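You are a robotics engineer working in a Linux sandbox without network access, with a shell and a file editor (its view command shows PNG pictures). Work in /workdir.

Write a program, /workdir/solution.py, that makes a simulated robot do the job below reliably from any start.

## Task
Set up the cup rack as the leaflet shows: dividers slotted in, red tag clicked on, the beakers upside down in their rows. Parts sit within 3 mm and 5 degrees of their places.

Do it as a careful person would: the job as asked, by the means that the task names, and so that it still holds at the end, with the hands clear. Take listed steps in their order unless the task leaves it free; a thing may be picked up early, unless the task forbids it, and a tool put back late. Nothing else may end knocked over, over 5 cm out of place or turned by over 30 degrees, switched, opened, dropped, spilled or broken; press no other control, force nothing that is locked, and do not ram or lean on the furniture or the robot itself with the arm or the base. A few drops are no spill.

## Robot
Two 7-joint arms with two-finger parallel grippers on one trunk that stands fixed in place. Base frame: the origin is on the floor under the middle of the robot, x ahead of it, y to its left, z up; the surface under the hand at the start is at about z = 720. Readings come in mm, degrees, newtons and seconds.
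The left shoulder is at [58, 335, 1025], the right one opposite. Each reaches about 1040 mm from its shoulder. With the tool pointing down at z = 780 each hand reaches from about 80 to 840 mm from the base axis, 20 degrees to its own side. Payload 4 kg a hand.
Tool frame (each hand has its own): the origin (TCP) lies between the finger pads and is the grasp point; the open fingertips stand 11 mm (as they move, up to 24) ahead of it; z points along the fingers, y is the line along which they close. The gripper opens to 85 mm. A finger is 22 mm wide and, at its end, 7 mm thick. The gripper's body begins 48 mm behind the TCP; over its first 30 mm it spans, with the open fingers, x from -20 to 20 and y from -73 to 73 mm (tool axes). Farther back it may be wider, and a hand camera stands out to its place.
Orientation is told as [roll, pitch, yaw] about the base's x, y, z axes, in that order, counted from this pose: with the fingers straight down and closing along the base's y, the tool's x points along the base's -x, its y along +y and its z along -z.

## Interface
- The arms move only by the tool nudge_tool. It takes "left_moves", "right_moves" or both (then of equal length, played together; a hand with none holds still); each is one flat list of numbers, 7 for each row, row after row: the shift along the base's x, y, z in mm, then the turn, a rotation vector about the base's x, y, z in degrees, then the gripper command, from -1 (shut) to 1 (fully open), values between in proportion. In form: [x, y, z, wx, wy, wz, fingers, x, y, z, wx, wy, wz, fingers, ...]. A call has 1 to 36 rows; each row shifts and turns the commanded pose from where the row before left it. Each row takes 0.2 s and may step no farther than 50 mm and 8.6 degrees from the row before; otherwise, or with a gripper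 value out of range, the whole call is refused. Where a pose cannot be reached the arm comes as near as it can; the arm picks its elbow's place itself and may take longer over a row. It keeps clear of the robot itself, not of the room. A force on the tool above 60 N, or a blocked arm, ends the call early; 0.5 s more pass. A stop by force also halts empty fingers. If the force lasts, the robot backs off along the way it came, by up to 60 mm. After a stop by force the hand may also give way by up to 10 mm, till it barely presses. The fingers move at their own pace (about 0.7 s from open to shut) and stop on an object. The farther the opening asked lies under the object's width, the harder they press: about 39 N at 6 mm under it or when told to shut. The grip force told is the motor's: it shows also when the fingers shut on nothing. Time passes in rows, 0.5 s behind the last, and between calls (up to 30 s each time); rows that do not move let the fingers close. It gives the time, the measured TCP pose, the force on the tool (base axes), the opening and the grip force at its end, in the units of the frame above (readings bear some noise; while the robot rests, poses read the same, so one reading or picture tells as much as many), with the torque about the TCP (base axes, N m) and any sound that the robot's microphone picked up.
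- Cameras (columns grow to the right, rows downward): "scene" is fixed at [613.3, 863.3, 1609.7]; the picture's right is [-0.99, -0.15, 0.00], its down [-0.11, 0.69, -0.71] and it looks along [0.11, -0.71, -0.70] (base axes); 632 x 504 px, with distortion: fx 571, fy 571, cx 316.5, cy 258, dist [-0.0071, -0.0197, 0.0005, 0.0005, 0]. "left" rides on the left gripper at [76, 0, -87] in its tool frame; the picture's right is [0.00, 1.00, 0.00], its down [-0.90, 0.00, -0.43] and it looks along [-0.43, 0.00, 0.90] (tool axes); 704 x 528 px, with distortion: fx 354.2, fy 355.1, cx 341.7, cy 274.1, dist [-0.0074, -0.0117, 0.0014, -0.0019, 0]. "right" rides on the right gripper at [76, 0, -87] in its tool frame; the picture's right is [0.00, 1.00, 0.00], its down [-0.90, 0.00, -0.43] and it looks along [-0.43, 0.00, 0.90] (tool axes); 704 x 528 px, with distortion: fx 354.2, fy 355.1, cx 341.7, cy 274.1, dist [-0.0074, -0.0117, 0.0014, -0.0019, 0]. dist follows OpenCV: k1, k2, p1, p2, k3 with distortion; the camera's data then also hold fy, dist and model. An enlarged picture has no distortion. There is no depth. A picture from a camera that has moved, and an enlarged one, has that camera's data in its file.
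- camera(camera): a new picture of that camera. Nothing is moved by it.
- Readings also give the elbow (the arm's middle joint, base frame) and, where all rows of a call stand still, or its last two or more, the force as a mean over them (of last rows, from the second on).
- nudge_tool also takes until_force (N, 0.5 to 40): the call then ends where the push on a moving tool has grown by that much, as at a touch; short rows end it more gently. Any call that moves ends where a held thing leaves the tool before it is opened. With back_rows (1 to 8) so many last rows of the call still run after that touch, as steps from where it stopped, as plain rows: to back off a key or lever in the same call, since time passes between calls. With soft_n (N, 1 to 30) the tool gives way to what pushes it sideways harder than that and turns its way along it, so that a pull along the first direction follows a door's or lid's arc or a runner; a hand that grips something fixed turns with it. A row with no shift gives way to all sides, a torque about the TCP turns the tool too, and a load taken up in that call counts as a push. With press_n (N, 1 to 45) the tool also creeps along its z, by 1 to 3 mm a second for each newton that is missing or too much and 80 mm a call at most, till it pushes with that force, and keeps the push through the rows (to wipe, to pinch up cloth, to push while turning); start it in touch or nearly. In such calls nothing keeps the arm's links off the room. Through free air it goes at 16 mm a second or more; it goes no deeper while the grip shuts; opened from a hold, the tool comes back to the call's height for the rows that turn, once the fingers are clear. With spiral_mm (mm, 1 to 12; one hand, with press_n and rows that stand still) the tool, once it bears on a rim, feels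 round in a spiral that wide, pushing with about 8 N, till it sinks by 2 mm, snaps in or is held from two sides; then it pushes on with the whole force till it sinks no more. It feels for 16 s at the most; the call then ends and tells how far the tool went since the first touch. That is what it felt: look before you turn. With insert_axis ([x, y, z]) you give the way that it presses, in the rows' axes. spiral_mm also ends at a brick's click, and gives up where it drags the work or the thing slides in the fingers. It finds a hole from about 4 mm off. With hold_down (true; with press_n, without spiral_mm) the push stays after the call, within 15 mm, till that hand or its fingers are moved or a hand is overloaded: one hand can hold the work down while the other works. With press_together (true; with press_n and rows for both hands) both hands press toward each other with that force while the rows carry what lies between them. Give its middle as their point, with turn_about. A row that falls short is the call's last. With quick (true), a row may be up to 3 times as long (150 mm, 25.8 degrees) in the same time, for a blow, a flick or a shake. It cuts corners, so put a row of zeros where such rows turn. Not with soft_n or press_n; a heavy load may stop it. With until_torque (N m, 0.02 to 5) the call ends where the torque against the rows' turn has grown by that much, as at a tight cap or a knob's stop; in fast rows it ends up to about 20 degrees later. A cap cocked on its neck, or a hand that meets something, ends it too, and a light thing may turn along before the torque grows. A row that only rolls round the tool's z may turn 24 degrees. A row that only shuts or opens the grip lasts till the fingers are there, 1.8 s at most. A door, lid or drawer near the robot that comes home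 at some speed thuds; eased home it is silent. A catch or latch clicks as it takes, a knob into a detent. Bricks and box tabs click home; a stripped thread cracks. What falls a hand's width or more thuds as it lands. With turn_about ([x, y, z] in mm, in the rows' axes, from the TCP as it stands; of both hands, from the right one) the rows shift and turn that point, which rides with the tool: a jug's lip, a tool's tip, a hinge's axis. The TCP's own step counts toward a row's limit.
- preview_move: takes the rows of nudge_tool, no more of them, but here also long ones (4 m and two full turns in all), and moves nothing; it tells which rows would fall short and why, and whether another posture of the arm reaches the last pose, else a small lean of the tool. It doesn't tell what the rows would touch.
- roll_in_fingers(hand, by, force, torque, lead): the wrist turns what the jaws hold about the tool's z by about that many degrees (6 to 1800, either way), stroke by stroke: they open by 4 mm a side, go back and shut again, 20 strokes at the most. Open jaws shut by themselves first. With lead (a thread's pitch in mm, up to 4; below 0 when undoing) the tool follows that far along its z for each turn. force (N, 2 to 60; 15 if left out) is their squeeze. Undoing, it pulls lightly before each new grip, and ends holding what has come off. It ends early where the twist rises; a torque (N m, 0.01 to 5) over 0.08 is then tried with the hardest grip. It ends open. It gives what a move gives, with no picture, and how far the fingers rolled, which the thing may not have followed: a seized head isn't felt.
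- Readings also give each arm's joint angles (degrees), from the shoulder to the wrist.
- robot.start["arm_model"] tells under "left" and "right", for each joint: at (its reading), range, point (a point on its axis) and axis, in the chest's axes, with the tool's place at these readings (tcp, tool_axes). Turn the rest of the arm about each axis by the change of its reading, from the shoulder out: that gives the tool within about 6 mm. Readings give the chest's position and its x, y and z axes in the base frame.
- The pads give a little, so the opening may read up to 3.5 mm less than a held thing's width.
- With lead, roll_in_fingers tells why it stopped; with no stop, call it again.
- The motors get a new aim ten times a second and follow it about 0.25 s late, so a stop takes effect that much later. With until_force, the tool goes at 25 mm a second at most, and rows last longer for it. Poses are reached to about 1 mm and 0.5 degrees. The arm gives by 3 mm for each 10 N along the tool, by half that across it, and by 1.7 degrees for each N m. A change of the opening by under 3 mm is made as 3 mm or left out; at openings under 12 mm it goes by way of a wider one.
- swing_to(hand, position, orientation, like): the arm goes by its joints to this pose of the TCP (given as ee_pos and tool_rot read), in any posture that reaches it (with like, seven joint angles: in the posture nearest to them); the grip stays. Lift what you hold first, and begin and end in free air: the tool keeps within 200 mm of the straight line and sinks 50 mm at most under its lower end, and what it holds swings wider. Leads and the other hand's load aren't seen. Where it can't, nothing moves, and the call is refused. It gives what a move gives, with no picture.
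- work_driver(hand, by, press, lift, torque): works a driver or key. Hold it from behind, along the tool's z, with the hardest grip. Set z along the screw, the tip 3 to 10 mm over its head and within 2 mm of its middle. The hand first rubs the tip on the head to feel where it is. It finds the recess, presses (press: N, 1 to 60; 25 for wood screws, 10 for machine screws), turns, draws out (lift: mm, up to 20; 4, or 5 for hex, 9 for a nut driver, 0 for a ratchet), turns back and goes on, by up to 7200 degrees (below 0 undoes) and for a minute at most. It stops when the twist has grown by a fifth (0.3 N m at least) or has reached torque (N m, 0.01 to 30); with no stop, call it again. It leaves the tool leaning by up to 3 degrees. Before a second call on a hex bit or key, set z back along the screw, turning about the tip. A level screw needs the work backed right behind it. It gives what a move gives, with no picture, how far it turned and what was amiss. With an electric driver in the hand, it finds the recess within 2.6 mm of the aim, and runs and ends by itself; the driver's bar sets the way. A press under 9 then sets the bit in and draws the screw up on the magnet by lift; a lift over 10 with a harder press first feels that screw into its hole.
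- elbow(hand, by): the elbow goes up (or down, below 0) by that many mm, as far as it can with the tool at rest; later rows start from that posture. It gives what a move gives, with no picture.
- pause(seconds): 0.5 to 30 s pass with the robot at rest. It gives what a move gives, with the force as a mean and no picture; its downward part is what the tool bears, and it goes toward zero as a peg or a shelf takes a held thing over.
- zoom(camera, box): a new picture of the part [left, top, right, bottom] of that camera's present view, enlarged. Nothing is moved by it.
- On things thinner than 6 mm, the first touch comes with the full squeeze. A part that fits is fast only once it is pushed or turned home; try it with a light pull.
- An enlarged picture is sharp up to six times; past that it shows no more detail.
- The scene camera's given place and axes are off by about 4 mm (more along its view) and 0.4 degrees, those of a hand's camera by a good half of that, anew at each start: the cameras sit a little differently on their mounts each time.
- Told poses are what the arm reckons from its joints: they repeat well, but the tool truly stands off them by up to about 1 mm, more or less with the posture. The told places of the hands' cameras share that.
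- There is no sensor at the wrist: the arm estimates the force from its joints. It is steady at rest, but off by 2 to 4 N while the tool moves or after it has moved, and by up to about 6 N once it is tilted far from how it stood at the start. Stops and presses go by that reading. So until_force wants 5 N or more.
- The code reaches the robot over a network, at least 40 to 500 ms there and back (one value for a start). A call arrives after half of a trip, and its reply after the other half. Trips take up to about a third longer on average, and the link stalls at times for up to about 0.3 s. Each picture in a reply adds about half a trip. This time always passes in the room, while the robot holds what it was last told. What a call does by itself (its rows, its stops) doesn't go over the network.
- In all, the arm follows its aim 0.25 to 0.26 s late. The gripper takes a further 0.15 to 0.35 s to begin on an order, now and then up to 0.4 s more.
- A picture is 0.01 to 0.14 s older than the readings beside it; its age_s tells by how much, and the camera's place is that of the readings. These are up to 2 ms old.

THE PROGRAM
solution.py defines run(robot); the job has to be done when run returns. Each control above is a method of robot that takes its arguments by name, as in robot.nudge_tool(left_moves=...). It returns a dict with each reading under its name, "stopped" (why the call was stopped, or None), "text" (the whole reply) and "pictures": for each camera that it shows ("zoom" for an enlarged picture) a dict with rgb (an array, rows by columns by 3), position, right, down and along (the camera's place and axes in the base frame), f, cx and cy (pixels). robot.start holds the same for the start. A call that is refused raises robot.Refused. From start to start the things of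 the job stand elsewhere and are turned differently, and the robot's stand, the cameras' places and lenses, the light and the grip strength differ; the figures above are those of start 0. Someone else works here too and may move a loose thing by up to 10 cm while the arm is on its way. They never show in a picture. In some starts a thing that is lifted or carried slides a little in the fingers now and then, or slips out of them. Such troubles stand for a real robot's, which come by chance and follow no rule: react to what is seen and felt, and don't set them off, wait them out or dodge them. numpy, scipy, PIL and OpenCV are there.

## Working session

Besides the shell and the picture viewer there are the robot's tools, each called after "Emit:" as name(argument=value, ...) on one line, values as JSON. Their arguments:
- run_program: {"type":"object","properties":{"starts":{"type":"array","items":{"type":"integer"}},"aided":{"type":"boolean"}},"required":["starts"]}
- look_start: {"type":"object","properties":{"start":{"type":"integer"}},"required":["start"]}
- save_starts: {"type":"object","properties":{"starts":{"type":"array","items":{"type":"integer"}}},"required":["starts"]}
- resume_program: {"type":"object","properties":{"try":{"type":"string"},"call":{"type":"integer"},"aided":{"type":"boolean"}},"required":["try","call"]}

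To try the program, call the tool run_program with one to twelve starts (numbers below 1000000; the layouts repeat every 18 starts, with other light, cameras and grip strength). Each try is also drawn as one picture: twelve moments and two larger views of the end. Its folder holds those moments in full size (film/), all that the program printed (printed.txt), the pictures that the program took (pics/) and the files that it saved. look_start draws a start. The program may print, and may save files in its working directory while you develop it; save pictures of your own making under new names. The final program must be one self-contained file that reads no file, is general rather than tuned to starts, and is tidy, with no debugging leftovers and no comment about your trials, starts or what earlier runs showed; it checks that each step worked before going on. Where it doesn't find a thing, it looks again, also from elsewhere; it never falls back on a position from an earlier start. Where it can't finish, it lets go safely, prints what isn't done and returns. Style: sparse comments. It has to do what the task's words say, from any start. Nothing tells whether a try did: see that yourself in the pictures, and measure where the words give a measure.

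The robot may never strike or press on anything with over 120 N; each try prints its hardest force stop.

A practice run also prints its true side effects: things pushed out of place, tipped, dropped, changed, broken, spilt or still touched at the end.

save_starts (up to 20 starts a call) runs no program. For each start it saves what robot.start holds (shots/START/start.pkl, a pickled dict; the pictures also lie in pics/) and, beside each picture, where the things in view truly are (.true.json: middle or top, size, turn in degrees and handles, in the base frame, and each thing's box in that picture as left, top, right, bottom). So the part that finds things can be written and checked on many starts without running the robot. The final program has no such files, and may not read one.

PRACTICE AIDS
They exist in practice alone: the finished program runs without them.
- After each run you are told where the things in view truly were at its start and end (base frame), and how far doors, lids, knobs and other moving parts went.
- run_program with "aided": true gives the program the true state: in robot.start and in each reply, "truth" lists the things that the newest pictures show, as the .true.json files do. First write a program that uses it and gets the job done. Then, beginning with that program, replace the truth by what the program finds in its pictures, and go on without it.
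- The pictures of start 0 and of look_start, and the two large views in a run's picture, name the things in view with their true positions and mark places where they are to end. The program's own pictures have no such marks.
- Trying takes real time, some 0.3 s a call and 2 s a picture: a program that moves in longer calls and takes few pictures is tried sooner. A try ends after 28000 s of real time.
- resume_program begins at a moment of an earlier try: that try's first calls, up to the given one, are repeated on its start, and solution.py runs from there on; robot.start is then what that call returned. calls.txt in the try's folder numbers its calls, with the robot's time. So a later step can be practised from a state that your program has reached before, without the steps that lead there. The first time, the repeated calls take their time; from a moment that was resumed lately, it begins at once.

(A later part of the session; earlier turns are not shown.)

View /workdir/runs/035_start305/film.png

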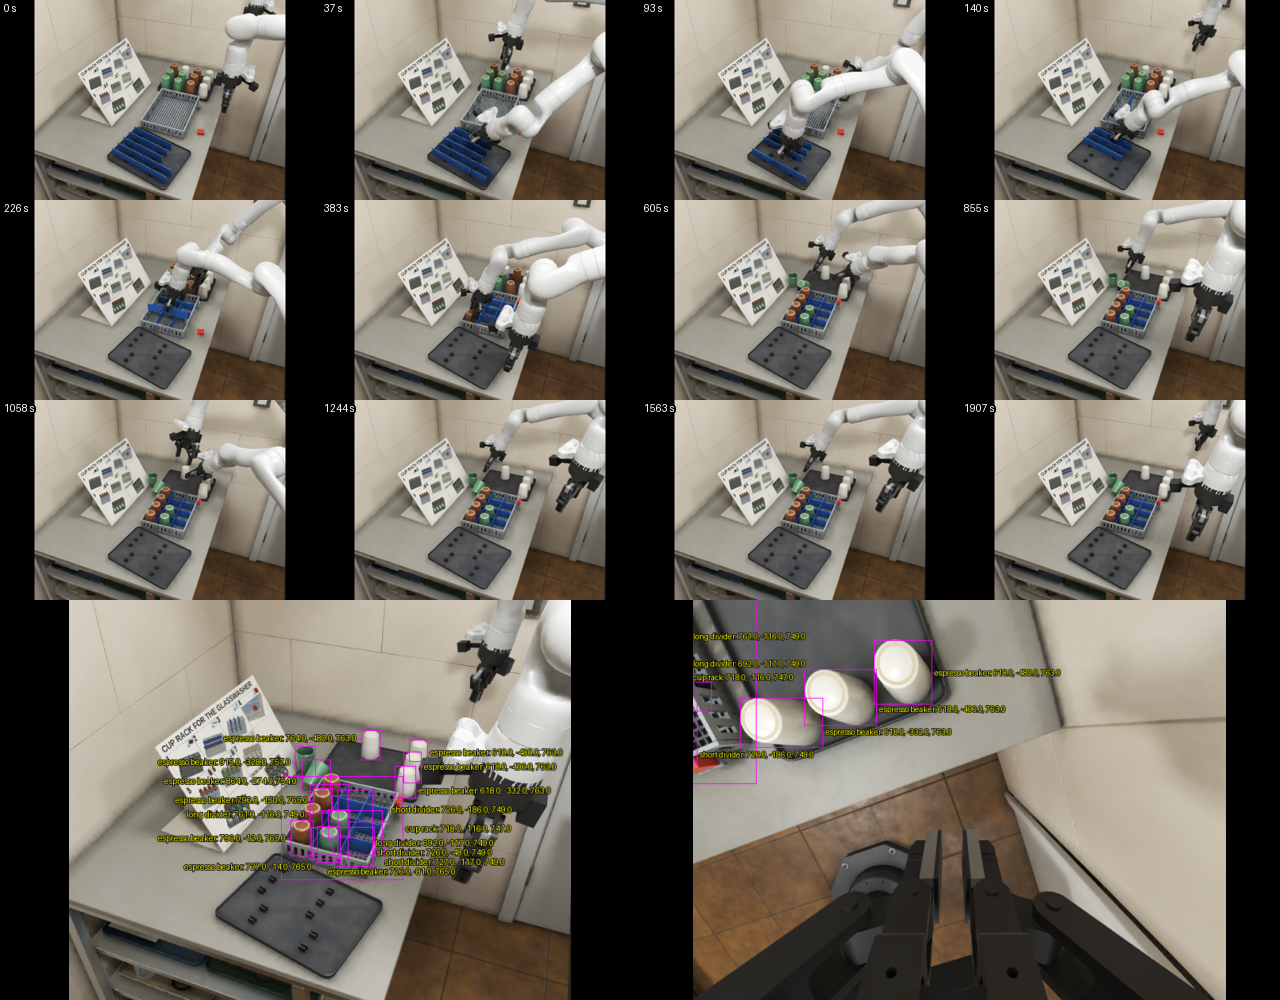

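View /workdir/runs/035_start300/film.png

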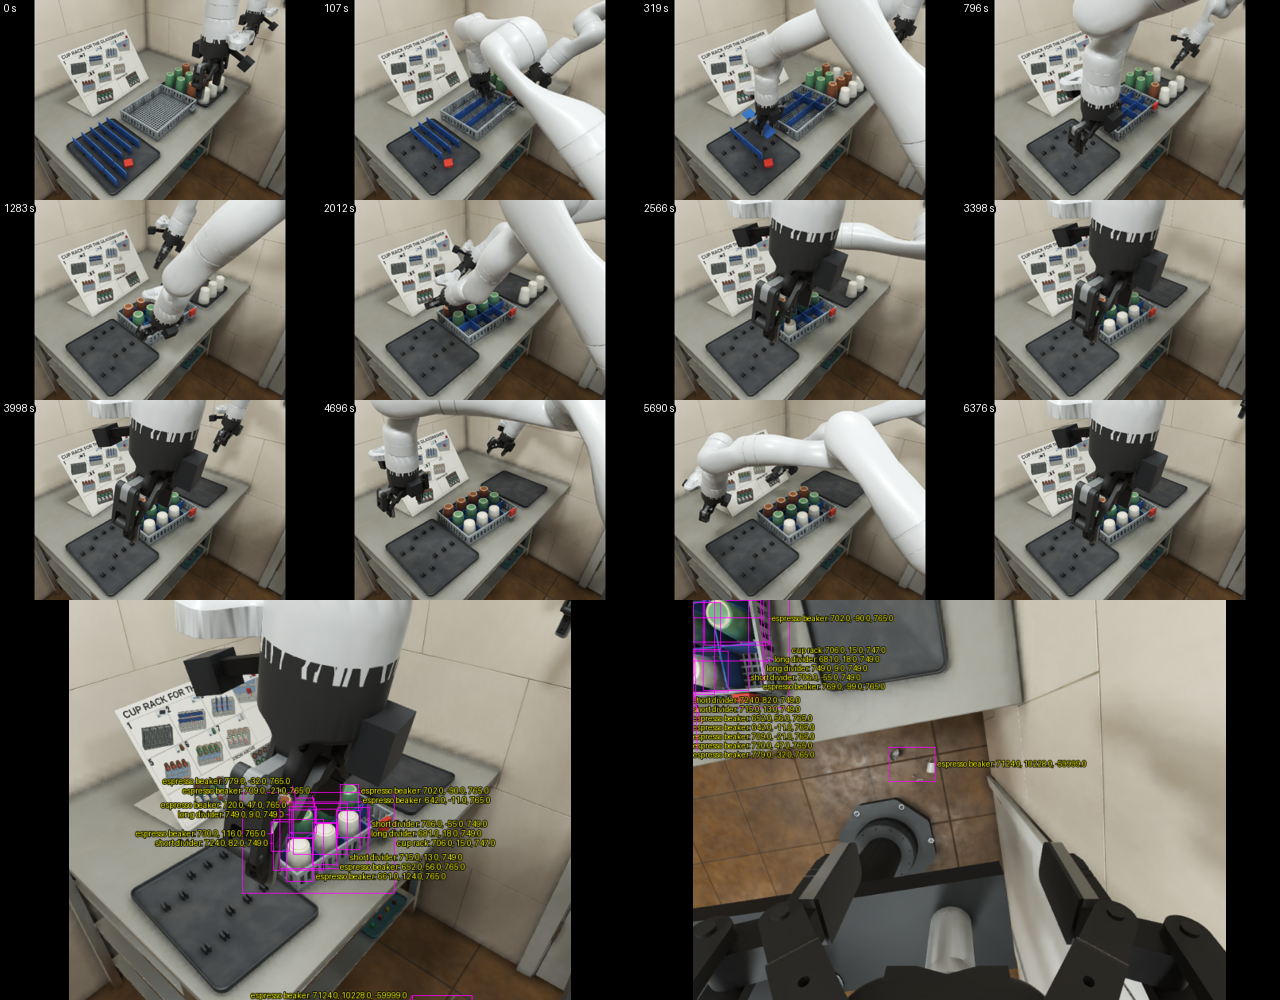

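```bash
cd /workdir && sed -n 980,1400p solution.py
```

```text
        self.loose, self.seats, self.tried = [], list(seats()), []
        self.room = ConvexHull(np.vstack([circles(a.now[0], BEAD_RADII - 15) for a in arms]))
        self.admit([a.shoulder for a in arms])

    def admit(self, places):
        """Walls aren't seen, so the arms keep to where they stood and to the things' surroundings."""
        self.room = ConvexHull(np.vstack([self.room.points[self.room.vertices], circles(places, 125)]))

    def outside(self, points):
        return (points[..., :2] @ self.room.equations[:, :2].T + self.room.equations[:, 2]).max(-1)

    def seated(self):
        return [Part(s.kind, self.rack @ s.pose) for s in self.seats if s.filled]

    def parts(self, without=None):
        return [p.solid() for p in self.loose + self.seated() if p is not without]

    def solids(self, without=None):
        solids = [block(np.eye(4), (-2000, 2000), (-2000, 2000), (0, TABLE))] + self.clips + self.parts(without)
        solids += [s for tray in self.trays.values() for s in tray_solids(tray)]
        return solids + ([] if self.rack is None else rack_solids(self.rack))

    def floors(self):
        return [tray_solids(tray)[-1] for tray in self.trays.values()] + rack_solids(self.rack)[-1:]

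    def afield(self, place):
        """How far the place is from the rack and the trays."""
        return clearance(np.r_[place[:2], TABLE + 3], self.floors())

    def settled(self, part):
        """A part as it was seen, put level and onto the ground where it nearly lies so."""
        if part.kind == "tag" and part.pose[2, 1] < 0:
            part = replace(part, pose=part.pose @ frame(turn=180 * Z))
        axis = abs(part.pose[2, :3]).argmax()
        up = part.pose[:3, axis] * np.sign(part.pose[2, axis])
        ground = part.place[2] - depths(part.place, -Z[None], self.solids())[0]
        level = placed_at(frame(turn=np.degrees(np.cross(up, Z))) @ part.pose, part.place)
        drop = part.place[2] - part.half[axis] - ground
        if abs(part.outskirts(level) - part.outskirts()).max() < 2.7 and -9 < drop < 4:
            regular = axis == 1 if part.kind == "tag" else level[2, 2] > 0.9
            return Part(part.kind, raised(level, -drop), not regular)
        return replace(part, pose=raised(part.pose, max(0.0, ground - part.outskirts()[:, 2].min()) * (ground < TABLE + 10)))


@functools.cache
def hand_skin(opening):
    return np.vstack([s.skin(4 if s.half[0] < 16 else 6) for s in hand_solids(np.eye(4), opening)])


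def hand_gap(pose, opening, solids):
    points = apply(pose, hand_skin(round(opening)))
    points = points[points[:, 2] < HIGH + 20]
    near = [s for s in solids if len(points) and s.distance(points[::17]).min() < 25]
    return clearance(points, near).min() if near else 20.0


def lifted(pose, hanging=0.0):
    """The pose, raised till the hand and what hangs from it can pass over everything."""
    box = grid((-40, 102), (-75, 75), (-180, -82))
    lowest = apply(pose, np.vstack([box, grid((-12, 12), (-56, 56), [25])]))[:, 2].min()
    return raised(pose, max(0.0, HIGH + hanging - lowest))


@dataclass(eq=False)
class Way:
    """Poses for an arm to pass; planning adds how it gets to the first and the space that it sweeps."""
    arm: Arm
    poses: list
    cost: float = 0.0
    about: object = None
    lead: list = None
    posture: np.ndarray = None
    beads: np.ndarray = None


def in_reach(arm, poses):
    poses = np.asarray(poses)
    span = np.linalg.norm(poses[:, :3, 3] - WRIST * poses[:, :3, 2] - arm.shoulder, axis=1)
    return span.max() < REACH and span.min() > 280


def clear_of(arm, pose, hanging):
    """The lifted pose, drawn in where the arm would be stretched."""
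    pose = lifted(pose, hanging)
    wrist = apply(pose, -WRIST * Z) - arm.shoulder
    spare = np.sqrt(max((REACH - 6) ** 2 - wrist[2] ** 2, 0)) - np.linalg.norm(wrist[:2])
    return frame(min(spare, 0) * unit(wrist * [1, 1, 0])) @ pose


def relaxed(arm, place):
    """An easy pose near the place, with the wrist unwound."""
    away = (np.asarray(place) - arm.shoulder) * [1, 1, 0]
    spot = arm.shoulder + unit(away) * np.clip(np.linalg.norm(away), 420, 640)
    return tool_pose((*spot[:2], np.clip(place[2], HIGH + 80, 1000)), heading(away), 15)


def rests(arm, other):
    """Poses with the hand drawn back, the more to its own side the better."""
    poses = [tool_pose(arm.shoulder * [1, 1, 0] + apply(frame(turn=angle * Z), (radius, 0, z)), angle, 10)
             for angle in range(-70, 71, 10) for radius, z in ((370, 920), (450, 980), (350, 1150))]
    return [Way(arm, [pose], 4 - np.linalg.norm(pose[:2, 3] - other.shoulder[:2]) / 300) for pose in poses]


def track_costs(world, arm, tracks, obstacle):
    """What each run of joint angles costs (infinite where it isn't safe), and its beads."""
    beads = arm.beads(tracks.reshape(-1, 7)).reshape(*tracks.shape[:2], -1, 3)
    steps = abs(np.diff(tracks, axis=1)).max(-1)
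    slack, bend = arm.slack(tracks).min(1), tracks[:, 1:, 3].min(1)
    gaps = clearance(beads, TRUNK) - BEAD_RADII
    beyond = world.outside(beads) + BEAD_RADII
    links, hand = beyond[..., :8].max(2) + ELBOW_ROOM, beyond[..., 8:].max(2)
    stray = np.maximum(*[d.max(1) - np.maximum(d[:, 0], 10) for d in (links, hand)])
    low = beads[..., 2] - BEAD_RADII < HIGH - 15
    low[..., 8:14] = False
    if low.any():
        gaps[low] = np.minimum(gaps[low], clearance(beads[low], world.solids()) - np.broadcast_to(BEAD_RADII, low.shape)[low])
    gap = gaps[:, 1:].min((1, 2))
    near = bead_gaps(beads.reshape(-1, *beads.shape[2:]), obstacle).reshape(len(tracks), -1).min(1)
    elbow, wrist = (beads[:, -1, i] - arm.shoulder for i in (3, 7))
    swivel = abs((elbow * unit(np.cross(wrist, Z))).sum(1))
    cost = (0.01 * steps.sum(1) + 0.1 * np.maximum(25 - slack, 0) + 0.05 * np.maximum(25 - gap, 0) + 0.004 * swivel +
            0.05 * np.maximum(steps.max(1) - 20, 0) + 0.4 * np.maximum(stray, 0) + 0.06 * np.maximum(35 - bend, 0))
    safe = (slack > min(4, arm.slack(arm.joints) - 1)) & (gap > np.minimum(0, gaps[:, 0].min(1) - 2))
    inside = (stray < 40) & (hand.max(1) < np.maximum(hand[:, 0] + 3, 48))
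    return np.where(safe & inside & (steps.max(1) < 45), cost, np.inf), near, beads


def plan(world, ways, arms, firm=False, spare=None, swings=True):
    """The cheapest way that its arm can follow, or None.

    The other arm bars the way if `firm`; otherwise it can be moved aside. The way has to end clear of `spare`.
    """
    ways = sorted((w for w in ways if in_reach(w.arm, w.poses)), key=lambda w: w.cost)
    best = Way(None, [], np.inf)
    for swing, arm in itertools.product((False, True)[:1 + swings], arms):
        own = [w for w in ways if w.arm is arm]
        other = arms[arm is arms[0]]
        for batch in (own[i:i + 30] for i in range(0, min(len(own), 30 if swing else 150), 30)):
            if batch[0].cost + 6 * swing + 1 > best.cost:
                break
            tried, tracks, reached = (swung if swing else led)(arm, batch)
            if not tried:
                continue
            costs, near, beads = track_costs(world, arm, tracks, other.now)
            costs += [w.cost + 6 * swing for w in tried] + np.where(near > min(25, bead_gaps(arm.now, other.now).min() - 2), 0, np.inf if firm else 1.5)
            if spare is not None:
                costs[bead_gaps(beads[:, -1], spare).min(1) < 40] = np.inf
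            k = np.argmin(np.where(reached, costs, np.inf))
            if reached[k] and costs[k] < best.cost:
                best = replace(tried[k], cost=costs[k], beads=beads[k])
    return best if best.arm else None


def led(arm, ways):
    """Each way with straight runs to its start: direct, and through a relaxed pose."""
    up, tried = clear_of(arm, arm.aim, arm.hanging), []
    for way in ways:
        over = clear_of(arm, way.poses[0], arm.hanging)
        via = relaxed(arm, (up[:3, 3] + over[:3, 3]) / 2)
        tried += [replace(way, lead=[up, up, over]), replace(way, lead=[up, via, over])]
    return tried, *arm.trace(np.tile(arm.joints, (len(tried), 1)), np.array([[arm.aim, *w.lead, *w.poses] for w in tried]))


def ease(world, arm, other, paths):
    """What it costs the arm to get to each of the paths and along it."""
    _, tracks, reached = led(arm, [Way(arm, path) for path in paths])
    return np.where(reached, track_costs(world, arm, tracks, other.now)[0], np.inf).reshape(-1, 2).min(1)


def swung(arm, ways):
    """Each way with a swing into each of the postures at its start."""
    up, *overs = (clear_of(arm, pose, arm.hanging + 50) for pose in [arm.aim] + [w.poses[0] for w in ways])
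    postures, valid = arm.postures(np.array(overs))
    valid &= arm.slack(postures) > 10
    tried = [replace(ways[i], lead=[up, overs[i]], posture=postures[i, j]) for i, j in zip(*np.nonzero(valid))]
    if not tried:
        return [], None, None
    tracks, reached = arm.trace(postures[valid], np.array([[w.lead[1], *w.poses] for w in tried]))
    swings = np.linspace(arm.solve(arm.joints[None], up[None], 6)[0], tracks[:, 0], 12, axis=1)
    tips = arm.chain(swings.reshape(-1, 7))[0][:, 2, 3].reshape(len(tried), -1)
    return tried, np.concatenate([swings, tracks], 1), reached & (tips.min(1) > HIGH + 25 + arm.hanging)


def eye_pose(target, towards, slant, distance, above=0.0):
    """The tool's pose from which its camera sees the target, `above` degrees over the picture's middle."""
    pose = tool_pose(np.zeros(3), towards, slant + CAMERA_LEAN - above)
    sight = tool_pose(np.zeros(3), towards, slant)[:3, 2]
    return placed_at(pose, target - distance * sight - apply(pose, CAMERA))


def aimed(eye, target, towards):
    """The tool's pose with its camera at the eye, heading `towards` and tilted to have the target in good view."""
    x, y, z = local(frame(eye, towards * Z), target)
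    roll = np.degrees(np.arctan2(y, np.hypot(x, z)))
    tilt = np.degrees(np.arctan2(x, -z)) + CAMERA_LEAN
    tilt += np.clip(25 - tilt, -18, 8)
    pose = tool_pose(np.zeros(3), towards, tilt) @ frame(turn=(roll - np.clip(roll, -25, 25)) * X)
    return placed_at(pose, eye - apply(pose, CAMERA))


# ---------------------------------------------------------------- moving and looking

FREE, LADEN, SLOW = (45, 8), (25, 6), (5, 2)
JOINT_STEP = 8.0


class Trouble(Exception):
    """A step did not work; the weight tells how much of the patience for a seat that uses up."""
    weight = 1


class Absence(Trouble):
    """A part was not found."""
    weight = 5


class Collision(Trouble):
    """An arm met something hard."""
    weight = 5


class Refusal(Trouble):
    """The robot turned a call down."""


def heard(reply):
    return " ".join(line for line in reply["text"].splitlines() if line.startswith("heard"))


class Body:
    """The robot's arms and cameras."""

    def __init__(self, robot):
        self.robot = robot
        self.arms = [Arm(side, robot.start) for side in SIDES]
        self.world = World(self.arms)

    def other(self, arm):
        return self.arms[arm is self.arms[0]]

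    def call(self, name, **arguments):
        try:
            reply = getattr(self.robot, name)(**arguments)
        except self.robot.Refused as refusal:
            raise Refusal(f"{name} was refused: {refusal}") from None
        for arm in self.arms:
            arm.read(reply)
        return reply

    def move(self, arm, poses, pace=FREE, opening=None, **options):
        """Straight runs through the poses; gives the last reply."""
        arm.opening = arm.opening if opening is None else opening
        grip, rows = float(np.clip(2 * arm.opening / FULL_OPENING - 1, -1, 1)), []
        track = arm.joints[None, None]
        for before, pose in zip([arm.aim, *poses], poses):
            shift, turn = step_between(before, pose)
            count = max(np.linalg.norm(shift) / pace[0], np.linalg.norm(turn) / pace[1])
            # A joint that can't keep up would make the elbow swing out.
            track, _ = arm.trace(track[:, -1], np.array([[before, pose]]))
            steps = abs(np.diff(track[0], axis=0))
            count = int(np.ceil(np.clip(steps.max() * len(steps) / JOINT_STEP, count, 4 * count) - 1e-3))
            rows += [[*map(float, np.r_[shift, turn] / count), grip]] * count if count else []
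        rows = rows or [[0.0] * 6 + [grip]]
        for i in range(0, len(rows), 36):
            reply = self.call("nudge_tool", **{f"{arm.side}_moves": sum(rows[i:i + 36], [])}, **options)
            if reply["stopped"]:
                break
        cut_short = reply["stopped"] or "out of reach" in reply["text"] or "press_n" in options
        arm.aim = arm.pose if cut_short else poses[-1]
        return reply

    def reach(self, arm, poses, pace=FREE, opening=None, **options):
        """A move that has to arrive."""
        reply = self.move(arm, poses, pace, opening, **options)
        shift, turn = apart(arm.aim, arm.pose)
        if (shift > 3.5 or turn > 1.5) and np.linalg.norm(arm.force) < 8:
            # A press leaves the commanded pose beyond the measured one.
            arm.aim = arm.pose
            reply = self.move(arm, poses[-1:], SLOW, **options)
        if any(word in str(reply["stopped"]) for word in ("limit", "blocked")):
            raise Collision(f"the {arm.side} arm met something ({reply['stopped']})")
        shift, turn = apart(poses[-1], arm.pose)
        if reply["stopped"] or shift > 6 or turn > 3:
            raise Trouble(f"the {arm.side} hand did not arrive ({reply['stopped'] or 'out of reach'})")

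    def settle(self, arm, pose):
        """Takes out what the hand is off to the side of the pose."""
        miss = (pose[:3, 3] - arm.pose[:3, 3]) * [1, 1, 0]
        if 0.6 < np.linalg.norm(miss) < 3.5:
            self.move(arm, [frame(0.75 * miss) @ arm.aim], SLOW)

    def approach(self, ways, opening=None):
        """Brings an arm to the start of the best way, after the other has made room; None if no way is open."""
        way = plan(self.world, ways, self.arms)
        if way and bead_gaps(self.other(way.arm).now, way.beads).min() < 25:
            other = self.other(way.arm)
            if not self.rest(other, way.beads):
                for arm in (other, way.arm, other):
                    self.rest(arm)
                way = plan(self.world, ways, self.arms, firm=True)
        try:
            return way and self.enter(way, opening)
        except Refusal:
            way = plan(self.world, ways, self.arms, firm=True, swings=False)
            return way and self.enter(way, opening)

    def enter(self, way, opening=None):
        arm = way.arm
        pace = LADEN if arm.hanging else FREE
        if way.posture is None:
            self.reach(arm, [*way.lead, way.poses[0]], pace, opening)
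            return way
        up, over = way.lead
        self.reach(arm, [up], pace, opening)
        turn = Rotation.from_matrix(over[:3, :3] @ TOOL_DOWN).as_euler("xyz", degrees=True)
        reply = self.call("swing_to", hand=arm.side, position=over[:3, 3].tolist(), orientation=turn.tolist(), like=way.posture.tolist())
        arm.aim = arm.pose
        if apart(over, arm.pose)[0] > 10:
            raise Trouble(f"the {arm.side} arm did not swing through")
        self.reach(arm, [way.poses[0]], pace)
        return way

    def rest(self, arm, spare=None):
        """Draws the hand back, clear of the space `spare`; None if it can't."""
        way = plan(self.world, rests(arm, self.other(arm)), self.arms, firm=True, spare=spare)
        return way and self.enter(way)

    def view(self, arm, points=None):
        """A picture from the arm's camera, enlarged to the points if there are any."""
        if points is None:
            picture = self.call("camera", camera=arm.side)["pictures"][arm.side]
            arm.calibrate(picture)
        else:
            pixels = arm.lens.project(local(arm.pose, points) - arm.camera_error)
            size = np.clip((np.ptp(pixels, axis=0) / arm.lens.size).max(), 1 / 6, 1) * arm.lens.size
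            corner = np.clip((pixels.min(0) + pixels.max(0) - size) / 2, 0, arm.lens.size - size)
            picture = self.call("zoom", camera=arm.side, box=[int(v) for v in np.r_[corner, corner + size]])["pictures"]["zoom"]
        screens = jaw_solids(arm.pose, arm.width) + self.other(arm).solids()
        return View(picture, arm.pose[:3, :3] @ arm.camera_error, screens)

    def look_down(self, place, distance=370.0):
        """A view of the place from above, by the hand that gets there best; None if neither does."""
        ways = [Way(arm, [eye_pose(place, heading(place - arm.shoulder) + turn, slant, distance, 11)],
                    slant / 4 + abs(turn) / 60 + np.linalg.norm(place - arm.shoulder) / 40)
                for arm in self.arms for turn in (-30, 0, 30) for slant in (0, 10, 20, 30) if not arm.hanging]
        way = self.approach(ways, FULL_OPENING)
        return way and self.view(way.arm)


# ---------------------------------------------------------------- taking stock

DIVIDER_TOP, BEAKER_TOP = TABLE + TRAY_FLOOR + 42, TABLE + TRAY_FLOOR + 74


def densest(view, layer, z):
    """The places within reach where a colour is densest, the best first."""
    image, points = view.flat(layer, frame((500, 0, z)), (500, 1100), 4)
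    density = ndimage.gaussian_filter(image * (np.linalg.norm(points[..., :2], axis=-1) < 1050), 18)
    peaks = (density == ndimage.maximum_filter(density, 50)) & (density > 0.04)
    return list(points[peaks][np.argsort(-density[peaks])][:2])


class Survey(Body):
    """Finds the things and keeps the world up to date."""

    def __init__(self, robot):
        super().__init__(robot)
        self.stores, self.stands = {}, None
        self.hints, self.last = {kind: [] for kind in HALF}, {}

    def loose(self, kinds):
        return [p for p in self.world.loose if p.kind in kinds]

    def missing(self, kinds):
        return sum(s.kind in kinds and not s.filled for s in self.world.seats) - len(self.loose(kinds))

    def in_rack(self, place):
        return self.world.rack is not None and (abs(local(self.world.rack, place)[:2]) < RACK_HALF).all()

    def scene(self):
        return View(self.call("camera", camera="scene")["pictures"]["scene"])

    def overviews(self):
        """Wide views, each from somewhere else."""
        yield self.scene()
        for arm in self.arms:
            self.rest(arm)
        yield self.scene()
        for arm, angle in itertools.product(self.arms, (0, -45, 45)):
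            place = arm.shoulder + apply(frame(turn=angle * Z), (430, 0, 60))
            if self.world.outside(place) < -110 and self.approach([Way(arm, [tool_pose(place, angle, 45)])], FULL_OPENING):
                yield self.view(arm)

    def mark(self, kind, place):
        """Remembers where a part of this kind was last had."""
        self.hints[kind], self.last[kind] = [], place

    def note_patches(self, view, kinds=("tag",)):
        """Remembers where the view shows the colour of a part that is missing."""
        for kind in kinds:
            if self.missing([kind]) > 0:
                self.hints[kind] = Evidence(view, kind, self.world).places() + self.hints[kind]

    def note(self, view, kinds):
        """Takes over the parts of these kinds that the view shows standing."""
        world = self.world
        if view is None:
            return
        found = find_beakers(view, BEAKER_TOP) if kinds == ROWS else find_dividers(view, DIVIDER_TOP)
        # A part that isn't where one stood at first may lean, and needs a close look.
        moved = [p for p in found if self.stands is not None and not close_to(p.place, self.stands, 8)]
        found = [p for p in found if p not in moved]
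        for old in self.loose(kinds):
            top = apply(old.pose, grid((-old.half[0] - 15, old.half[0] + 15), (-30, 30), [old.half[2]]))
            gone = view.shows(top).all() and not coloured(view, old)
            if old.stray or gone or close_to(old.place, [p.place for p in found], old.half[1] + 15):
                world.loose.remove(old)
        world.loose += found
        if found:
            world.admit(np.vstack([apply(p.pose, grid((-1, 1), [0], [0]) * max(0, p.half[0] - 40)) for p in found]))
        if found and world.rack is None:
```

```bash
cd /workdir && sed -n 1400,1830p solution.py
```

```text
        if found and world.rack is None:
            self.note_tray(view, kinds)
        self.note_patches(view, ("tag",) if world.rack is None else kinds)
        for part in moved:
            if not close_to(part.place, [p.place for p in world.loose + world.seated() if p.kind == part.kind], 12):
                self.hints[part.kind].append(part.place)
                self.last[part.kind] = part.place

    def note_tray(self, view, kinds):
        """The tray lies about centred under its parts."""
        parts = self.loose(kinds)
        middle, size, yaw = cv2.minAreaRect(np.vstack([p.outskirts()[:, :2] for p in parts]).astype(np.float32))
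        guess = frame((*middle, TABLE), (yaw + 90 * (size[1] > size[0])) * Z)
        pose, share = fit_from_afar(lambda at: fit_tray(view, at, [p.solid() for p in parts]), guess, (25, 25, 0, 0, 0, 4), 0.6)
        if share > 0.5:
            self.world.trays[kinds] = pose

    def find_store(self, kinds, layer, z):
        """Finds the beakers or the dividers by their colour and then one by one."""
        for overview in self.overviews():
            self.note_patches(overview)
            for place in densest(overview, layer, z):
                self.world.admit([place * [0.9, 0.9, 1]])
                self.note(self.look_down(place), kinds)
                if self.loose(kinds):
                    self.stores[kinds] = np.array([*np.mean([p.place for p in self.loose(kinds)], axis=0)[:2], z])
                    return self.restock(kinds)
        raise Trouble(f"the {'beakers' if kinds == ROWS else 'dividers'} were not found")

    def restock(self, kinds):
        """Looks over their tray from one place after another while some are missing."""
        for shift in ((0, 0), (-90, 0), (0, 120), (90, 0), (0, -90)):
            place = self.stores[kinds] + [*shift, 0]
            if self.missing(kinds) > 0 and self.world.outside(place) < 0:
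                self.note(self.look_down(place), kinds)

    def locate_rack(self, place):
        for shift in ((0, 0), (-80, 0), (0, 120), (0, -120), (80, 0)):
            view = self.look_down(place + [*shift, 0])
            pose = view and find_rack(view)
            if pose is not None:
                self.world.rack = pose
                self.note_patches(view)
                self.world.admit(apply(pose, grid((-100, 100), (-100, 80), [0])))
                return view
        raise Trouble("the rack was not found")

    def take_stock(self):
        self.find_store(ROWS, "is green", BEAKER_TOP - 30)
        self.find_store(DIVIDERS, "is blue", DIVIDER_TOP - 10)
        self.locate_rack((self.stores[ROWS] + self.stores[DIVIDERS]) / 2)
        self.stands = [p.place for p in self.world.loose]

    def close_look(self, points, eyes):
        """An enlarged, slanting view of the points, from a side that is open and away from these eyes."""
        place, size = points.mean(0), np.ptp(points, axis=0).max()
        ways = []
        for arm in self.arms:
            solids = self.world.solids() + self.other(arm).solids()
            for azimuth, slant in itertools.product(range(0, 360, 30), (15, 30, 45)):
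                sight = tool_pose(place, azimuth, slant)[:3, 2]
                eye = place + sight / sight[2] * (TABLE + 250 + 0.2 * size - place[2])
                novelty = min([np.linalg.norm(unit(eye - place) - unit(e - place)) for e in eyes], default=0)
                cost = 8 * hidden(eye, points + 2 * Z, solids).mean() - 7 * min(novelty, 0.9) + slant / 60
                for turn in (-45, 0, 45):
                    pose = lifted(aimed(eye, place, heading(place - arm.shoulder) + turn))
                    ways.append(Way(arm, [pose], cost + abs(turn) / 45 + 8 * hidden(eye, points, jaw_solids(pose, FULL_OPENING)).mean()))
        way = self.approach(ways, FULL_OPENING)
        return way and self.view(way.arm, place + (points - place) * (1 + 60 / size))

    def study(self, kind, place):
        """The part of this kind's colour that lies near the place in any way; None if there is none."""
        kinds = DIVIDERS if kind in DIVIDERS else (kind,)
        search, screens = Silhouettes(self.world, kinds[0], place), self.world.solids()[1:]
        points = place + grid((-1, 0, 1), (-1, 0, 1), (0, 1)) * [*[0.8 * max(HALF[kind]) + 20] * 2, 90 if kind in ROWS else 30]
        # Much else looks whitish, and a white beaker may look dark inside.
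        least_vote, least_share = (0.2, 0.62) if kind == "white" else (0.12, 0.45)
        cells = [Part(kind, self.world.rack @ s.pose, True) for s in self.world.seats if kind in ROWS and s.kind in ROWS and not s.filled]
        rivals = cells = [cell for cell in cells if close_to(place, [cell.place], 55)]
        share = 0.0
        for look in range(4):
            view = self.close_look(points, [v.eye for v in search.views])
            if view is None:
                break
            search.add(view)
            guesses, votes = zip(*map(search.best, kinds))
            covers = [vote * HALF[k][0] * (1 if self.missing([k]) > 0 else 0.9) for k, vote in zip(kinds, votes)]
            part = guesses[np.argmax(covers)]
            if max(votes) < least_vote and not look and kind == "white":
                continue
            if max(votes) < least_vote:
                return None
            if look:
                verdicts = ways_round(search.views, part, screens)
                for rival in rivals:
                    if verdicts[0][1] < 0.8 and rival.kind == part.kind:
                        verdicts = max(verdicts, ways_round(search.views, rival, screens), key=lambda v: v[0][1])
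                part, share, sign = verdicts[0]
                rivals = [part] + cells
                clear = share > 0.7 and sign > verdicts[1][2] + 1.3 and sum(cover > 0.9 * max(covers) for cover in covers) == 1
                if clear and (look > 1 or not self.world.settled(part).stray):
                    break
            points = part.solid().skin(part.half.max() / 2)
        return self.world.settled(part) if share > least_share else None

    def sightings(self, kind):
        """Where this kind's colour was seen, where the part was last had, and then where its colour is seen anew."""
        world, last = self.world, [self.last[kind]] if kind in self.last else []

        def nearest(places, count):
            places = [p for p in places if world.afield(p) < 150]
            places = sorted(places, key=lambda p: sum(np.linalg.norm((p - q)[:2]) for q in last))
            return [p for i, p in enumerate(places) if not close_to(p, places[:i], 50)][:count]

        hints = nearest(self.hints[kind], 3)
        yield from hints + [p for p in last if not close_to(p, hints, 50)]
        spots = apply(world.rack, [(0, -60, 0), (-200, -40, 0), (200, -40, 0), (0, 120, 0), (-330, 0, 0), (330, 0, 0)])
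        for view in itertools.chain(map(self.look_down, nearest(spots[world.outside(spots) < 0], 6)), self.overviews()):
            yield from nearest(Evidence(view, kind, world).places(), 2) if view else []

    def find(self, kind):
        """Searches for a missing part; None if it isn't found."""
        for place in self.sightings(kind):
            part = self.study(kind, place)
            if part:
                if kind == "tag" and kind not in self.last:
                    self.world.admit([part.place])
                self.world.loose.append(part)
                self.mark(kind, part.place)
                return part
        return None


# ---------------------------------------------------------------- grips

@dataclass(eq=False)
class Hold:
    """The tool's pose in a part's frame, the part's width there, and how much wider the fingers come."""
    pose: np.ndarray
    width: float
    cost: float
    spare: float = 11.0

    @property
    def opening(self):
        return max(20.0, self.width + self.spare)

    @property
    def squeeze(self):
        return max(0.0, self.width - 10)


def pinch(tip, towards, tilt, width):
    """The tool's pose with the middle of its fingertips at `tip` when it is open by this width."""
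    return tool_pose(tip, towards, tilt) @ frame(-fingertip(width) * Z)


def holds(kind):
    """The holds with which a part can be put into its seat."""
    if kind in ROWS:
        # The fingertips stay above the dividers, or above the rack's rim.
        choices = grid(range(0, 360, 15), (12, 22, 32), (29, 25.5))
        choices[:, 2] -= 11 * np.sin(np.radians(choices[:, 1]))
        return [Hold(pinch((37 - depth) * Z, towards, tilt, 47.5), 47.5, tilt / 30 + (27 - depth) / 2.5) for towards, tilt, depth in choices]
    if kind in DIVIDERS:
        choices = grid((1, -1), (15, 25, 35, 45, 53), (0, PITCH / 2, PITCH) if kind == "long" else (0, PITCH), (22, 14, 9))
        # The fingertips stay above the clips on the tray.
        choices[:, 3] = np.minimum(choices[:, 3], 25 - 11 * np.sin(np.radians(choices[:, 1])))
        return [Hold(pinch((-end * offset, 0, 21 - depth), 90 - 90 * end, tilt, 3), 3, tilt / 25 + offset ** 2 / 2000 + (22 - depth) / 5)
                for end, tilt, offset, depth in choices]
    found = []
    for side, tilt in grid((1, -1), (28, 35, 42, 50)):
        tip = (0, 11 * np.cos(np.radians(tilt)) - 7, 11 * np.sin(np.radians(tilt)) - 4.5)
        found.append(Hold(frame(turn=-90 * X) @ pinch(tip, 90 * side, side * tilt, 30), 30, abs(tilt - 42) / 10, 9))
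    return found


def tightness(pose, opening, solids):
    gap = hand_gap(pose, opening, solids)
    return np.inf if gap < 1.2 else 4 / gap


def alone(pose, hold, neighbours):
    """Whether the fingers shut without catching a neighbour."""
    return all(hand_gap(pose, width, neighbours) > 0.8 for width in (hold.width, (hold.width + hold.opening) / 2))


def backed(tool, by):
    """The tool drawn back along its pads, as nearly upwards as they allow."""
    _, y, z = tool[:3, :3].T
    return frame(by * unit(Z - y[2] * y - abs(y[2]) * z)) @ tool


def closings(part):
    """Lines in a part's frame along which fingers that come from above can close on it."""
    up = part.pose[2, :3]
    if part.kind in ROWS:
        lines = list(ring(12)[:6]) if abs(up[2]) > 0.87 else [unit(np.cross(Z, up))]
    elif part.kind in DIVIDERS:
        level = unit(np.cross(X, up))
        lines = [Y, Z] + [level] * bool(0.8 < abs(level[2]) < 0.995)
    else:
        lines = [X, Y, Z]
    return [line for line in lines if abs(line @ up) < 0.85]


def any_holds(part, solids, neighbours, depths=(3, 6, 10, 14, 20), tilts=range(-45, 46, 15)):
    """Holds for a part that lies anyhow: the best place for each direction of the tool and depth of its grip."""
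    body, up, solids = part.solid(np.eye(4)), part.pose[2, :3], solids + [part.solid()]
    skin, middle = body.skin(2), -12 * Z * (part.kind in ROWS)
    for line in closings(part):
        flanks = [skin[body.distance(skin + 3 * k * line) > 2.9] for k in (-1, 1)]
        for y, tilt in itertools.product((line, -line), tilts):
            z, axes = unit(up @ y * y - up), frame(middle)
            axes[:3, :3] = np.c_[np.cross(y, z), y, z] @ frame(turn=tilt * Y)[:3, :3]
            sides = [local(axes, flank) for flank in flanks]
            span = np.vstack(sides)[:, 0]
            for depth in depths:
                options = []
                for slide in np.linspace(span.min() + 4, span.max() - 4, 7):
                    pads = [side[abs(side[:, 0] - slide) < 9] for side in sides]
                    if not all(map(len, pads)):
                        continue
                    tip = max(pad[:, 2].min() for pad in pads) + depth
                    held = np.vstack([pad[pad[:, 2] < tip] for pad in pads])
                    width = np.ptp(held[:, 1])
                    pose = axes @ frame((slide, held[:, 1].min() + width / 2, tip - fingertip(width)))
                    cost = abs(tilt) / 25 + 6 / depth + (held.mean(0)[[0, 2]] ** 2).sum() / (6 * part.half.max() + 200)
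                    for hold in (Hold(pose, width, cost, 13), Hold(pose, width, cost + 0.5, 6)):
                        tool = part.pose @ pose
                        tight = tightness(tool, hold.opening, solids)
                        if tight < np.inf and tightness(backed(tool, 20), hold.opening, solids) < np.inf and alone(tool, hold, neighbours):
                            options.append((hold.cost + tight, hold))
                            break
                if options:
                    yield min(options, key=lambda option: option[0])[1]


def alike(kind):
    """Turns after which a part looks the same."""
    return [frame(turn=angle * Z) for angle in range(0, 360, 15 if kind in ROWS else 180)]


def between(a, b, share=0.5, long_way=False):
    shift, turn = step_between(a, b)
    if long_way:
        turn = turn - 360 * unit(turn)
    return placed_at(frame(turn=share * turn) @ a, a[:3, 3] + share * shift)


def overhang(part, hold):
    """How far the part may hang below the fingers."""
    return np.linalg.norm(corners(part.kind) - hold.pose[:3, 3], axis=1).max() - 20 if part.stray else 2 * part.half[2]


def aloft(arm, part, pose, hold):
    """The tool's pose when it holds the part high enough over `pose` to cross the rack's rim."""
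    tool = raised(pose @ hold.pose, TABLE + RACK_RIM + 12 - (pose[2, 3] - part.half[2]))
    return clear_of(arm, tool, 0) if part.kind == "tag" else tool


def almost_there(part, goal):
    return part.kind in ROWS and not part.stray and np.linalg.norm(part.place - goal[:3, 3]) < 8


def doorway(world, part, goal):
    """Where a beaker crosses the rack's wall, so that it goes on over the empty cells of its row."""
    (x, _, _), (_, y, _) = local(world.rack, [part.place, goal[:3, 3]])
    return apply(world.rack, (np.clip(x, -RACK_HALF[0], RACK_HALF[0]), y, 0))


def hold_costs(world, part):
    """A function that tells what it costs an arm to have the part at a pose in a hold."""
    solids, known = world.solids(part), {}

    def cost_at(arm, pose, hold):
        tool = pose @ hold.pose
        facing = unit(tool[:2, 0]) @ unit(tool[:2, 3] - arm.shoulder[:2]) if part.kind in ROWS and pose[2, 2] > 0.99 else 1.0
        if facing < 0.6 or not in_reach(arm, [tool, raised(tool, 50)]):
            return np.inf
        key = tool.round(2).tobytes()
        if key not in known:
            known[key] = tightness(tool, hold.opening, solids) if not part.stray or alone(tool, hold, world.parts(part)) else np.inf
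        return known[key] + 3 * (1 - facing)

    return cost_at


def transfers(world, arms, part, goals, choices):
    """Ways that bring the part to one of the goals: over it, at it, aloft, halfway, over the goal, at the goal."""
    cost_at, ways, spans = hold_costs(world, part), [], [np.linalg.norm(part.place - arm.shoulder) for arm in arms]
    for (arm, span), hold in itertools.product(zip(arms, spans), choices):
        grasp = part.pose @ hold.pose
        cost = hold.cost + cost_at(arm, part.pose, hold) + (span - min(spans)) / 60
        cost += 3 * sum(np.dot(apart(grasp, failed), (1, 0.5)) < 9 for failed in world.tried)
        for extra, goal in goals if cost < np.inf else []:
            total = cost + extra + cost_at(arm, goal, hold)
            if total == np.inf:
                continue
            up, over = aloft(arm, part, part.pose, hold), aloft(arm, part, goal, hold)
            if part.stray:
                up, halfway = (clear_of(arm, pose @ hold.pose, overhang(part, hold)) for pose in (part.pose, goal))
                routes = [(up, halfway, up if goal is part.pose else over)]
            elif almost_there(part, goal):
                routes = [(raised(grasp, 7), raised(grasp, 7), raised(goal @ hold.pose, 7))]
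            else:
                aside = (doorway(world, part, goal) - (part.place + goal[:3, 3]) / 2) * [1, 1, 0] * (part.kind in ROWS)
                halfways = [frame(aside) @ between(up, over, long_way=long) for long in (False, True)[:1 + (apart(up, over)[1] > 120)]]
                routes = [(up, lifted(halfway) if part.kind == "tag" else halfway, over) for halfway in halfways]
            start = clear_of(arm, backed(grasp, 40), 0)
            ways += [Way(arm, [start, grasp, *route, goal @ hold.pose], total, (part, goal, hold)) for route in routes]
    return ways


def headroom(world, part, hold, poses):
    """How much higher than these poses the part has to be carried to pass everything."""
    solids = world.solids(part)
    points = np.vstack([apply(inverse(hold.pose), part.solid(np.eye(4)).skin(7)), hand_skin(round(hold.width))[::5]])
    swept = np.vstack([apply(between(a, b, t), points) for a, b in zip(poses, poses[1:]) for t in np.linspace(0, 1, 12)])
    swept = swept[swept[:, 2] < HIGH]
    return next((rise for rise in (0, 10, 20) if not len(swept) or clearance(swept + rise * Z, solids).min() > 7), 30)


def takings(world, giver, taker, part, goals):
    """Holds with their costs: those with which the taker can put the part in, then those for handing it back."""
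    cost_at, choices = hold_costs(world, replace(part, stray=False)), holds(part.kind)
    ranked = (sorted(((h.cost + cost_at(taker, goal, h), goal, h) for goal in goals), key=lambda pair: pair[0]) for h in choices)
    pairs, best = [pair for ranking in ranked for pair in ranking[:2] if pair[0] < np.inf], {}
    for (cost, goal, hold), effort in zip(pairs, ease(world, taker, giver, [[g @ h.pose] for _, g, h in pairs]) if pairs else []):
        best[hold] = min(cost + effort, best.get(hold, np.inf))
    yield [(cost, hold) for hold, cost in best.items() if cost < np.inf]
    others = [replace(h, pose=FLIP @ h.pose, width=2 * part.half[1]) for h in choices]
    if part.kind in ROWS:
        others += [Hold(frame(level * Z, towards * Z) @ frame(turn=90 * Y) @ pinch(-12 * Z, 0, 0, 54), 54, 1.5)
                   for level, towards in grid((-12, -2), range(0, 360, 30))]
    yield [(h.cost, h) for h in others]


def meeting(world, giver, taker, part, hold, goals, rng):
    """The pose in the air at which a part is best handed over, the taker's hold, and the pose from which it looks."""
    giving = hand_solids(hold.pose, hold.opening)
    places = [between(world.rack, frame((450, 0, TABLE)), share)[:3, 3] for share in (0.25, 0.6, 1.0)]
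    # A hand's camera would see a divider edge on if it came straight.
    asides = [frame(turn=angle * X) @ frame(-130 * Z) for angle in ((-30, 30) if part.kind in DIVIDERS else [0])]
    for choices in takings(world, giver, taker, part, goals):
        options = []
        for cost, taking in choices:
            hand = apply(taking.pose, hand_skin(round(taking.opening + 12)))
            if clearance(np.vstack([hand, hand - 30 * taking.pose[:3, 2]])[::3], giving).min() < 9:
                continue
            across = unit(taking.pose[:3, 2] - hold.pose[:3, 2])
            ahead = unit(taking.pose[:3, 2] + hold.pose[:3, 2] + 0.05 * np.cross(across, hold.pose[:3, 0] + hold.pose[:3, 1]))
            for place, pitch, yaw in itertools.product(places, range(0, 91, 30), (-30, 0, 30)):
                wanted = frame(turn=(yaw + heading(place)) * Z) @ frame(turn=-pitch * Y)
                pose = frame(place)
                pose[:3, :3] = Rotation.align_vectors([wanted[:3, 1] * np.sign(giver.shoulder[1]), -wanted[:3, 2]], [across, ahead])[0].as_matrix()
                pose = lifted(pose @ hold.pose, giver.hanging) @ inverse(hold.pose)
                for aside in asides:
                    path = [pose @ taking.pose @ aside, pose @ taking.pose]
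                    if in_reach(giver, [pose @ hold.pose]) and in_reach(taker, path):
                        options.append((cost + abs(pitch - 30) / 60 + abs(yaw) / 60, pose, taking, path))
        options = sorted(options, key=lambda option: option[0] + 2.5 * rng.random())[:250]
        if options:
            costs, poses, _, paths = zip(*options)
            retreats = [[pose @ hold.pose, pose @ hold.pose @ frame(-110 * Z)] for pose in poses]
            costs = costs + ease(world, giver, taker, retreats) + ease(world, taker, giver, paths)
            if costs.min() < np.inf:
                _, pose, taking, path = options[costs.argmin()]
                return pose, taking, path[0]
    raise Trouble("it can't be handed over")


def slides(world, part):
    """For each direction, the shift along the ground after which a part can well be gripped."""
    solids, core = world.solids(part), replace(part.solid(), half=np.maximum(part.half - 4, 0.01)).skin(5)
    room = min(clearance(core, solids).min(), 1) - 1.2
    for way in ring(8) @ frame(turn=heading(part.pose[:3, part.half.argmax()]) * Z)[:3, :3].T:
        shifts = []
        for far in range(20, 181, 20):
            moved = replace(part, pose=frame(far * way) @ part.pose)
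            swept = np.vstack([core + (far - back) * way for back in range(0, 20, 4)])
            if len(shifts) == 2 or world.afield(moved.place) > max(35, world.afield(part.place)) or clearance(swept, solids).min() < room:
                break
            if any(tightness(moved.pose @ h.pose, h.opening + 8, solids) < 2.5 for h in any_holds(moved, solids, world.parts(part), (3, 10), [0])):
                shifts.append(far * way)
        yield from shifts[-1:]


def drags(world, arms, part):
    """Ways that draw a part into the open by its top, with the fingers shut."""
    solids, skin, ways = world.solids(part), part.solid().skin(4), []
    for shift in slides(world, part):
        # Drawn towards the robot it stays clear of what stands behind.
        effort = (1.5 * np.linalg.norm(shift) + shift @ unit(part.place * [1, 1, 0])) / 40
        for ahead, towards, tilt in itertools.product((0, 0.4), range(0, 360, 45), (0, 20)):
            spot = part.place + ahead * np.ptp(skin @ unit(shift)) / 2 * unit(shift)
            near = skin[np.linalg.norm((skin - spot)[:, :2], axis=1) < 10]
            touch = pinch((*spot[:2], near[:, 2].max(initial=TABLE) + 11 * np.sin(np.radians(tilt))), towards, tilt, 0)
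            cost = max(tightness(frame(share * shift) @ touch, 0, solids) for share in (0, 0.5, 1)) + tilt / 20 - ahead
            if len(near) and cost < np.inf:
                ways += [Way(arm, [clear_of(arm, raised(touch, 40), 0), touch, frame(shift) @ touch], cost + effort) for arm in arms]
    return ways


# ---------------------------------------------------------------- handling parts

# Expected errors along and about a part's own axes: as it is held, and as it sits in the rack.
HELD = {**dict.fromkeys(DIVIDERS, (6, 0.7, 6, 0.2, 5, 0.3)), **dict.fromkeys(ROWS, (4, 4, 2, 0, 0, 0)), "tag": (1, 3, 3, 8, 0.5, 0.5)}
SEATED = {**dict.fromkeys(DIVIDERS, (0.2, 0.5, 4, 0.5, 2, 0.2)), **dict.fromkeys(ROWS, (4, 4, 0.5, 0, 0, 0)), "tag": (2, 2, 3, 2, 2, 2)}
DOWN = [0.0, 0.0, -1.0]


@dataclass(eq=False)
class Load:
    """A part in the fingers; unless it was a stray, with its former pose and the tool's poses from there."""
    arm: Arm
    part: Part
    hold: Hold
    origin: np.ndarray = None
    path: list = None

    @property
    def held(self):
        return self.arm.width > self.arm.opening + 1.5

    @property
    def pose(self):
        return self.arm.pose @ inverse(self.hold.pose)


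class Hands(Survey):
```

```bash
cd /workdir && ls runs/035_start305 runs/035_start300; head -c 1500 runs/035_start305/calls.txt; echo; ls runs/035_start305/pics | wc -l; ls runs/035_start305/pics | head -20; ls dev
```

```text
runs/035_start300:
calls.txt
film
film.png
pics
printed.txt
solution.py

runs/035_start305:
calls.txt
film
film.png
pics
printed.txt
solution.py
1 1.1 s camera
2 6.1 s nudge_tool
3 6.3 s camera
4 7.3 s camera
5 12.7 s nudge_tool
6 12.9 s camera
7 15.8 s nudge_tool
8 16.0 s camera
9 20.0 s nudge_tool
10 25.3 s swing_to
11 26.4 s nudge_tool
12 26.6 s camera
13 27.9 s nudge_tool
14 29.8 s nudge_tool
15 31.3 s nudge_tool
16 32.8 s nudge_tool
17 34.3 s nudge_tool
18 35.6 s nudge_tool
19 37.0 s nudge_tool
20 37.9 s nudge_tool
21 38.9 s nudge_tool
22 39.1 s camera
23 45.1 s nudge_tool
24 45.4 s camera
25 50.4 s nudge_tool
26 50.6 s camera
27 51.8 s nudge_tool
28 53.8 s nudge_tool
29 55.3 s nudge_tool
30 56.6 s nudge_tool
31 62.7 s nudge_tool
32 67.3 s nudge_tool
33 67.5 s camera
34 69.7 s zoom
35 72.8 s nudge_tool
36 73.7 s nudge_tool
37 76.9 s nudge_tool
38 78.2 s nudge_tool
39 79.3 s nudge_tool
40 80.6 s nudge_tool
41 81.9 s nudge_tool
42 82.9 s nudge_tool
43 83.1 s camera
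44 85.5 s zoom
45 93.5 s nudge_tool
46 93.7 s camera
47 95.0 s nudge_tool
48 96.8 s nudge_tool
49 98.3 s nudge_tool
50 99.7 s nudge_tool
51 104.2 s nudge_tool
52 106.6 s nudge_tool
53 106.8 s camera
54 108.8 s zoom
55 111.9 s nudge_tool
56 112.8 s nudge_tool
57 115.9 s nudge_tool
58 117.0 s nudge_tool
59 118.1 s nudge_tool
60 119.4 s nudge_tool
61 120.7 s nudge_tool
62 121.9 s nudge_tool
63 122.1 s camera
64 124.2 s zoom
65 131.7 s nudge_tool
66 136.4 s nudge_tool
67 136.6 s camera
68 138.1 s nudge_tool
69 140.0 s nudge_tool
70 141.3 s nudge_tool
71 142.6 s nudge_tool
72 146.5 s nudge_tool
73 151.8 s nudge_tool
74 152.0 s camera
75 154.1 s zoom
76 157.1 
346
000_left.json
000_left.png
000_right.json
000_right.png
000_scene.json
000_scene.png
001_scene.json
001_scene.png
004_right.json
004_right.png
005_scene.json
005_scene.png
008_left.json
008_left.png
010_right.json
010_right.png
016_left.json
016_left.png
028_right.json
028_right.png
a.png
acc.py
arr.sh
b.png
base.py
build.py
cut.sh
e1.py
e2.py
e3.py
e4.py
ed.py
lib.py
mont.py
mv.py
rect.py
rep.py
rep2.py
sim.py
slips.py
solution_final_033.py
src
src_019
src_020
src_024
src_025
src_028
src_029
src_033
t1.py
t_ik.py
t_pad.py
t_tag.py
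x_all.py
x_dbg.py
x_div.py
x_drop.py
x_survey.py
x_tag.py
x_tag2.py
```

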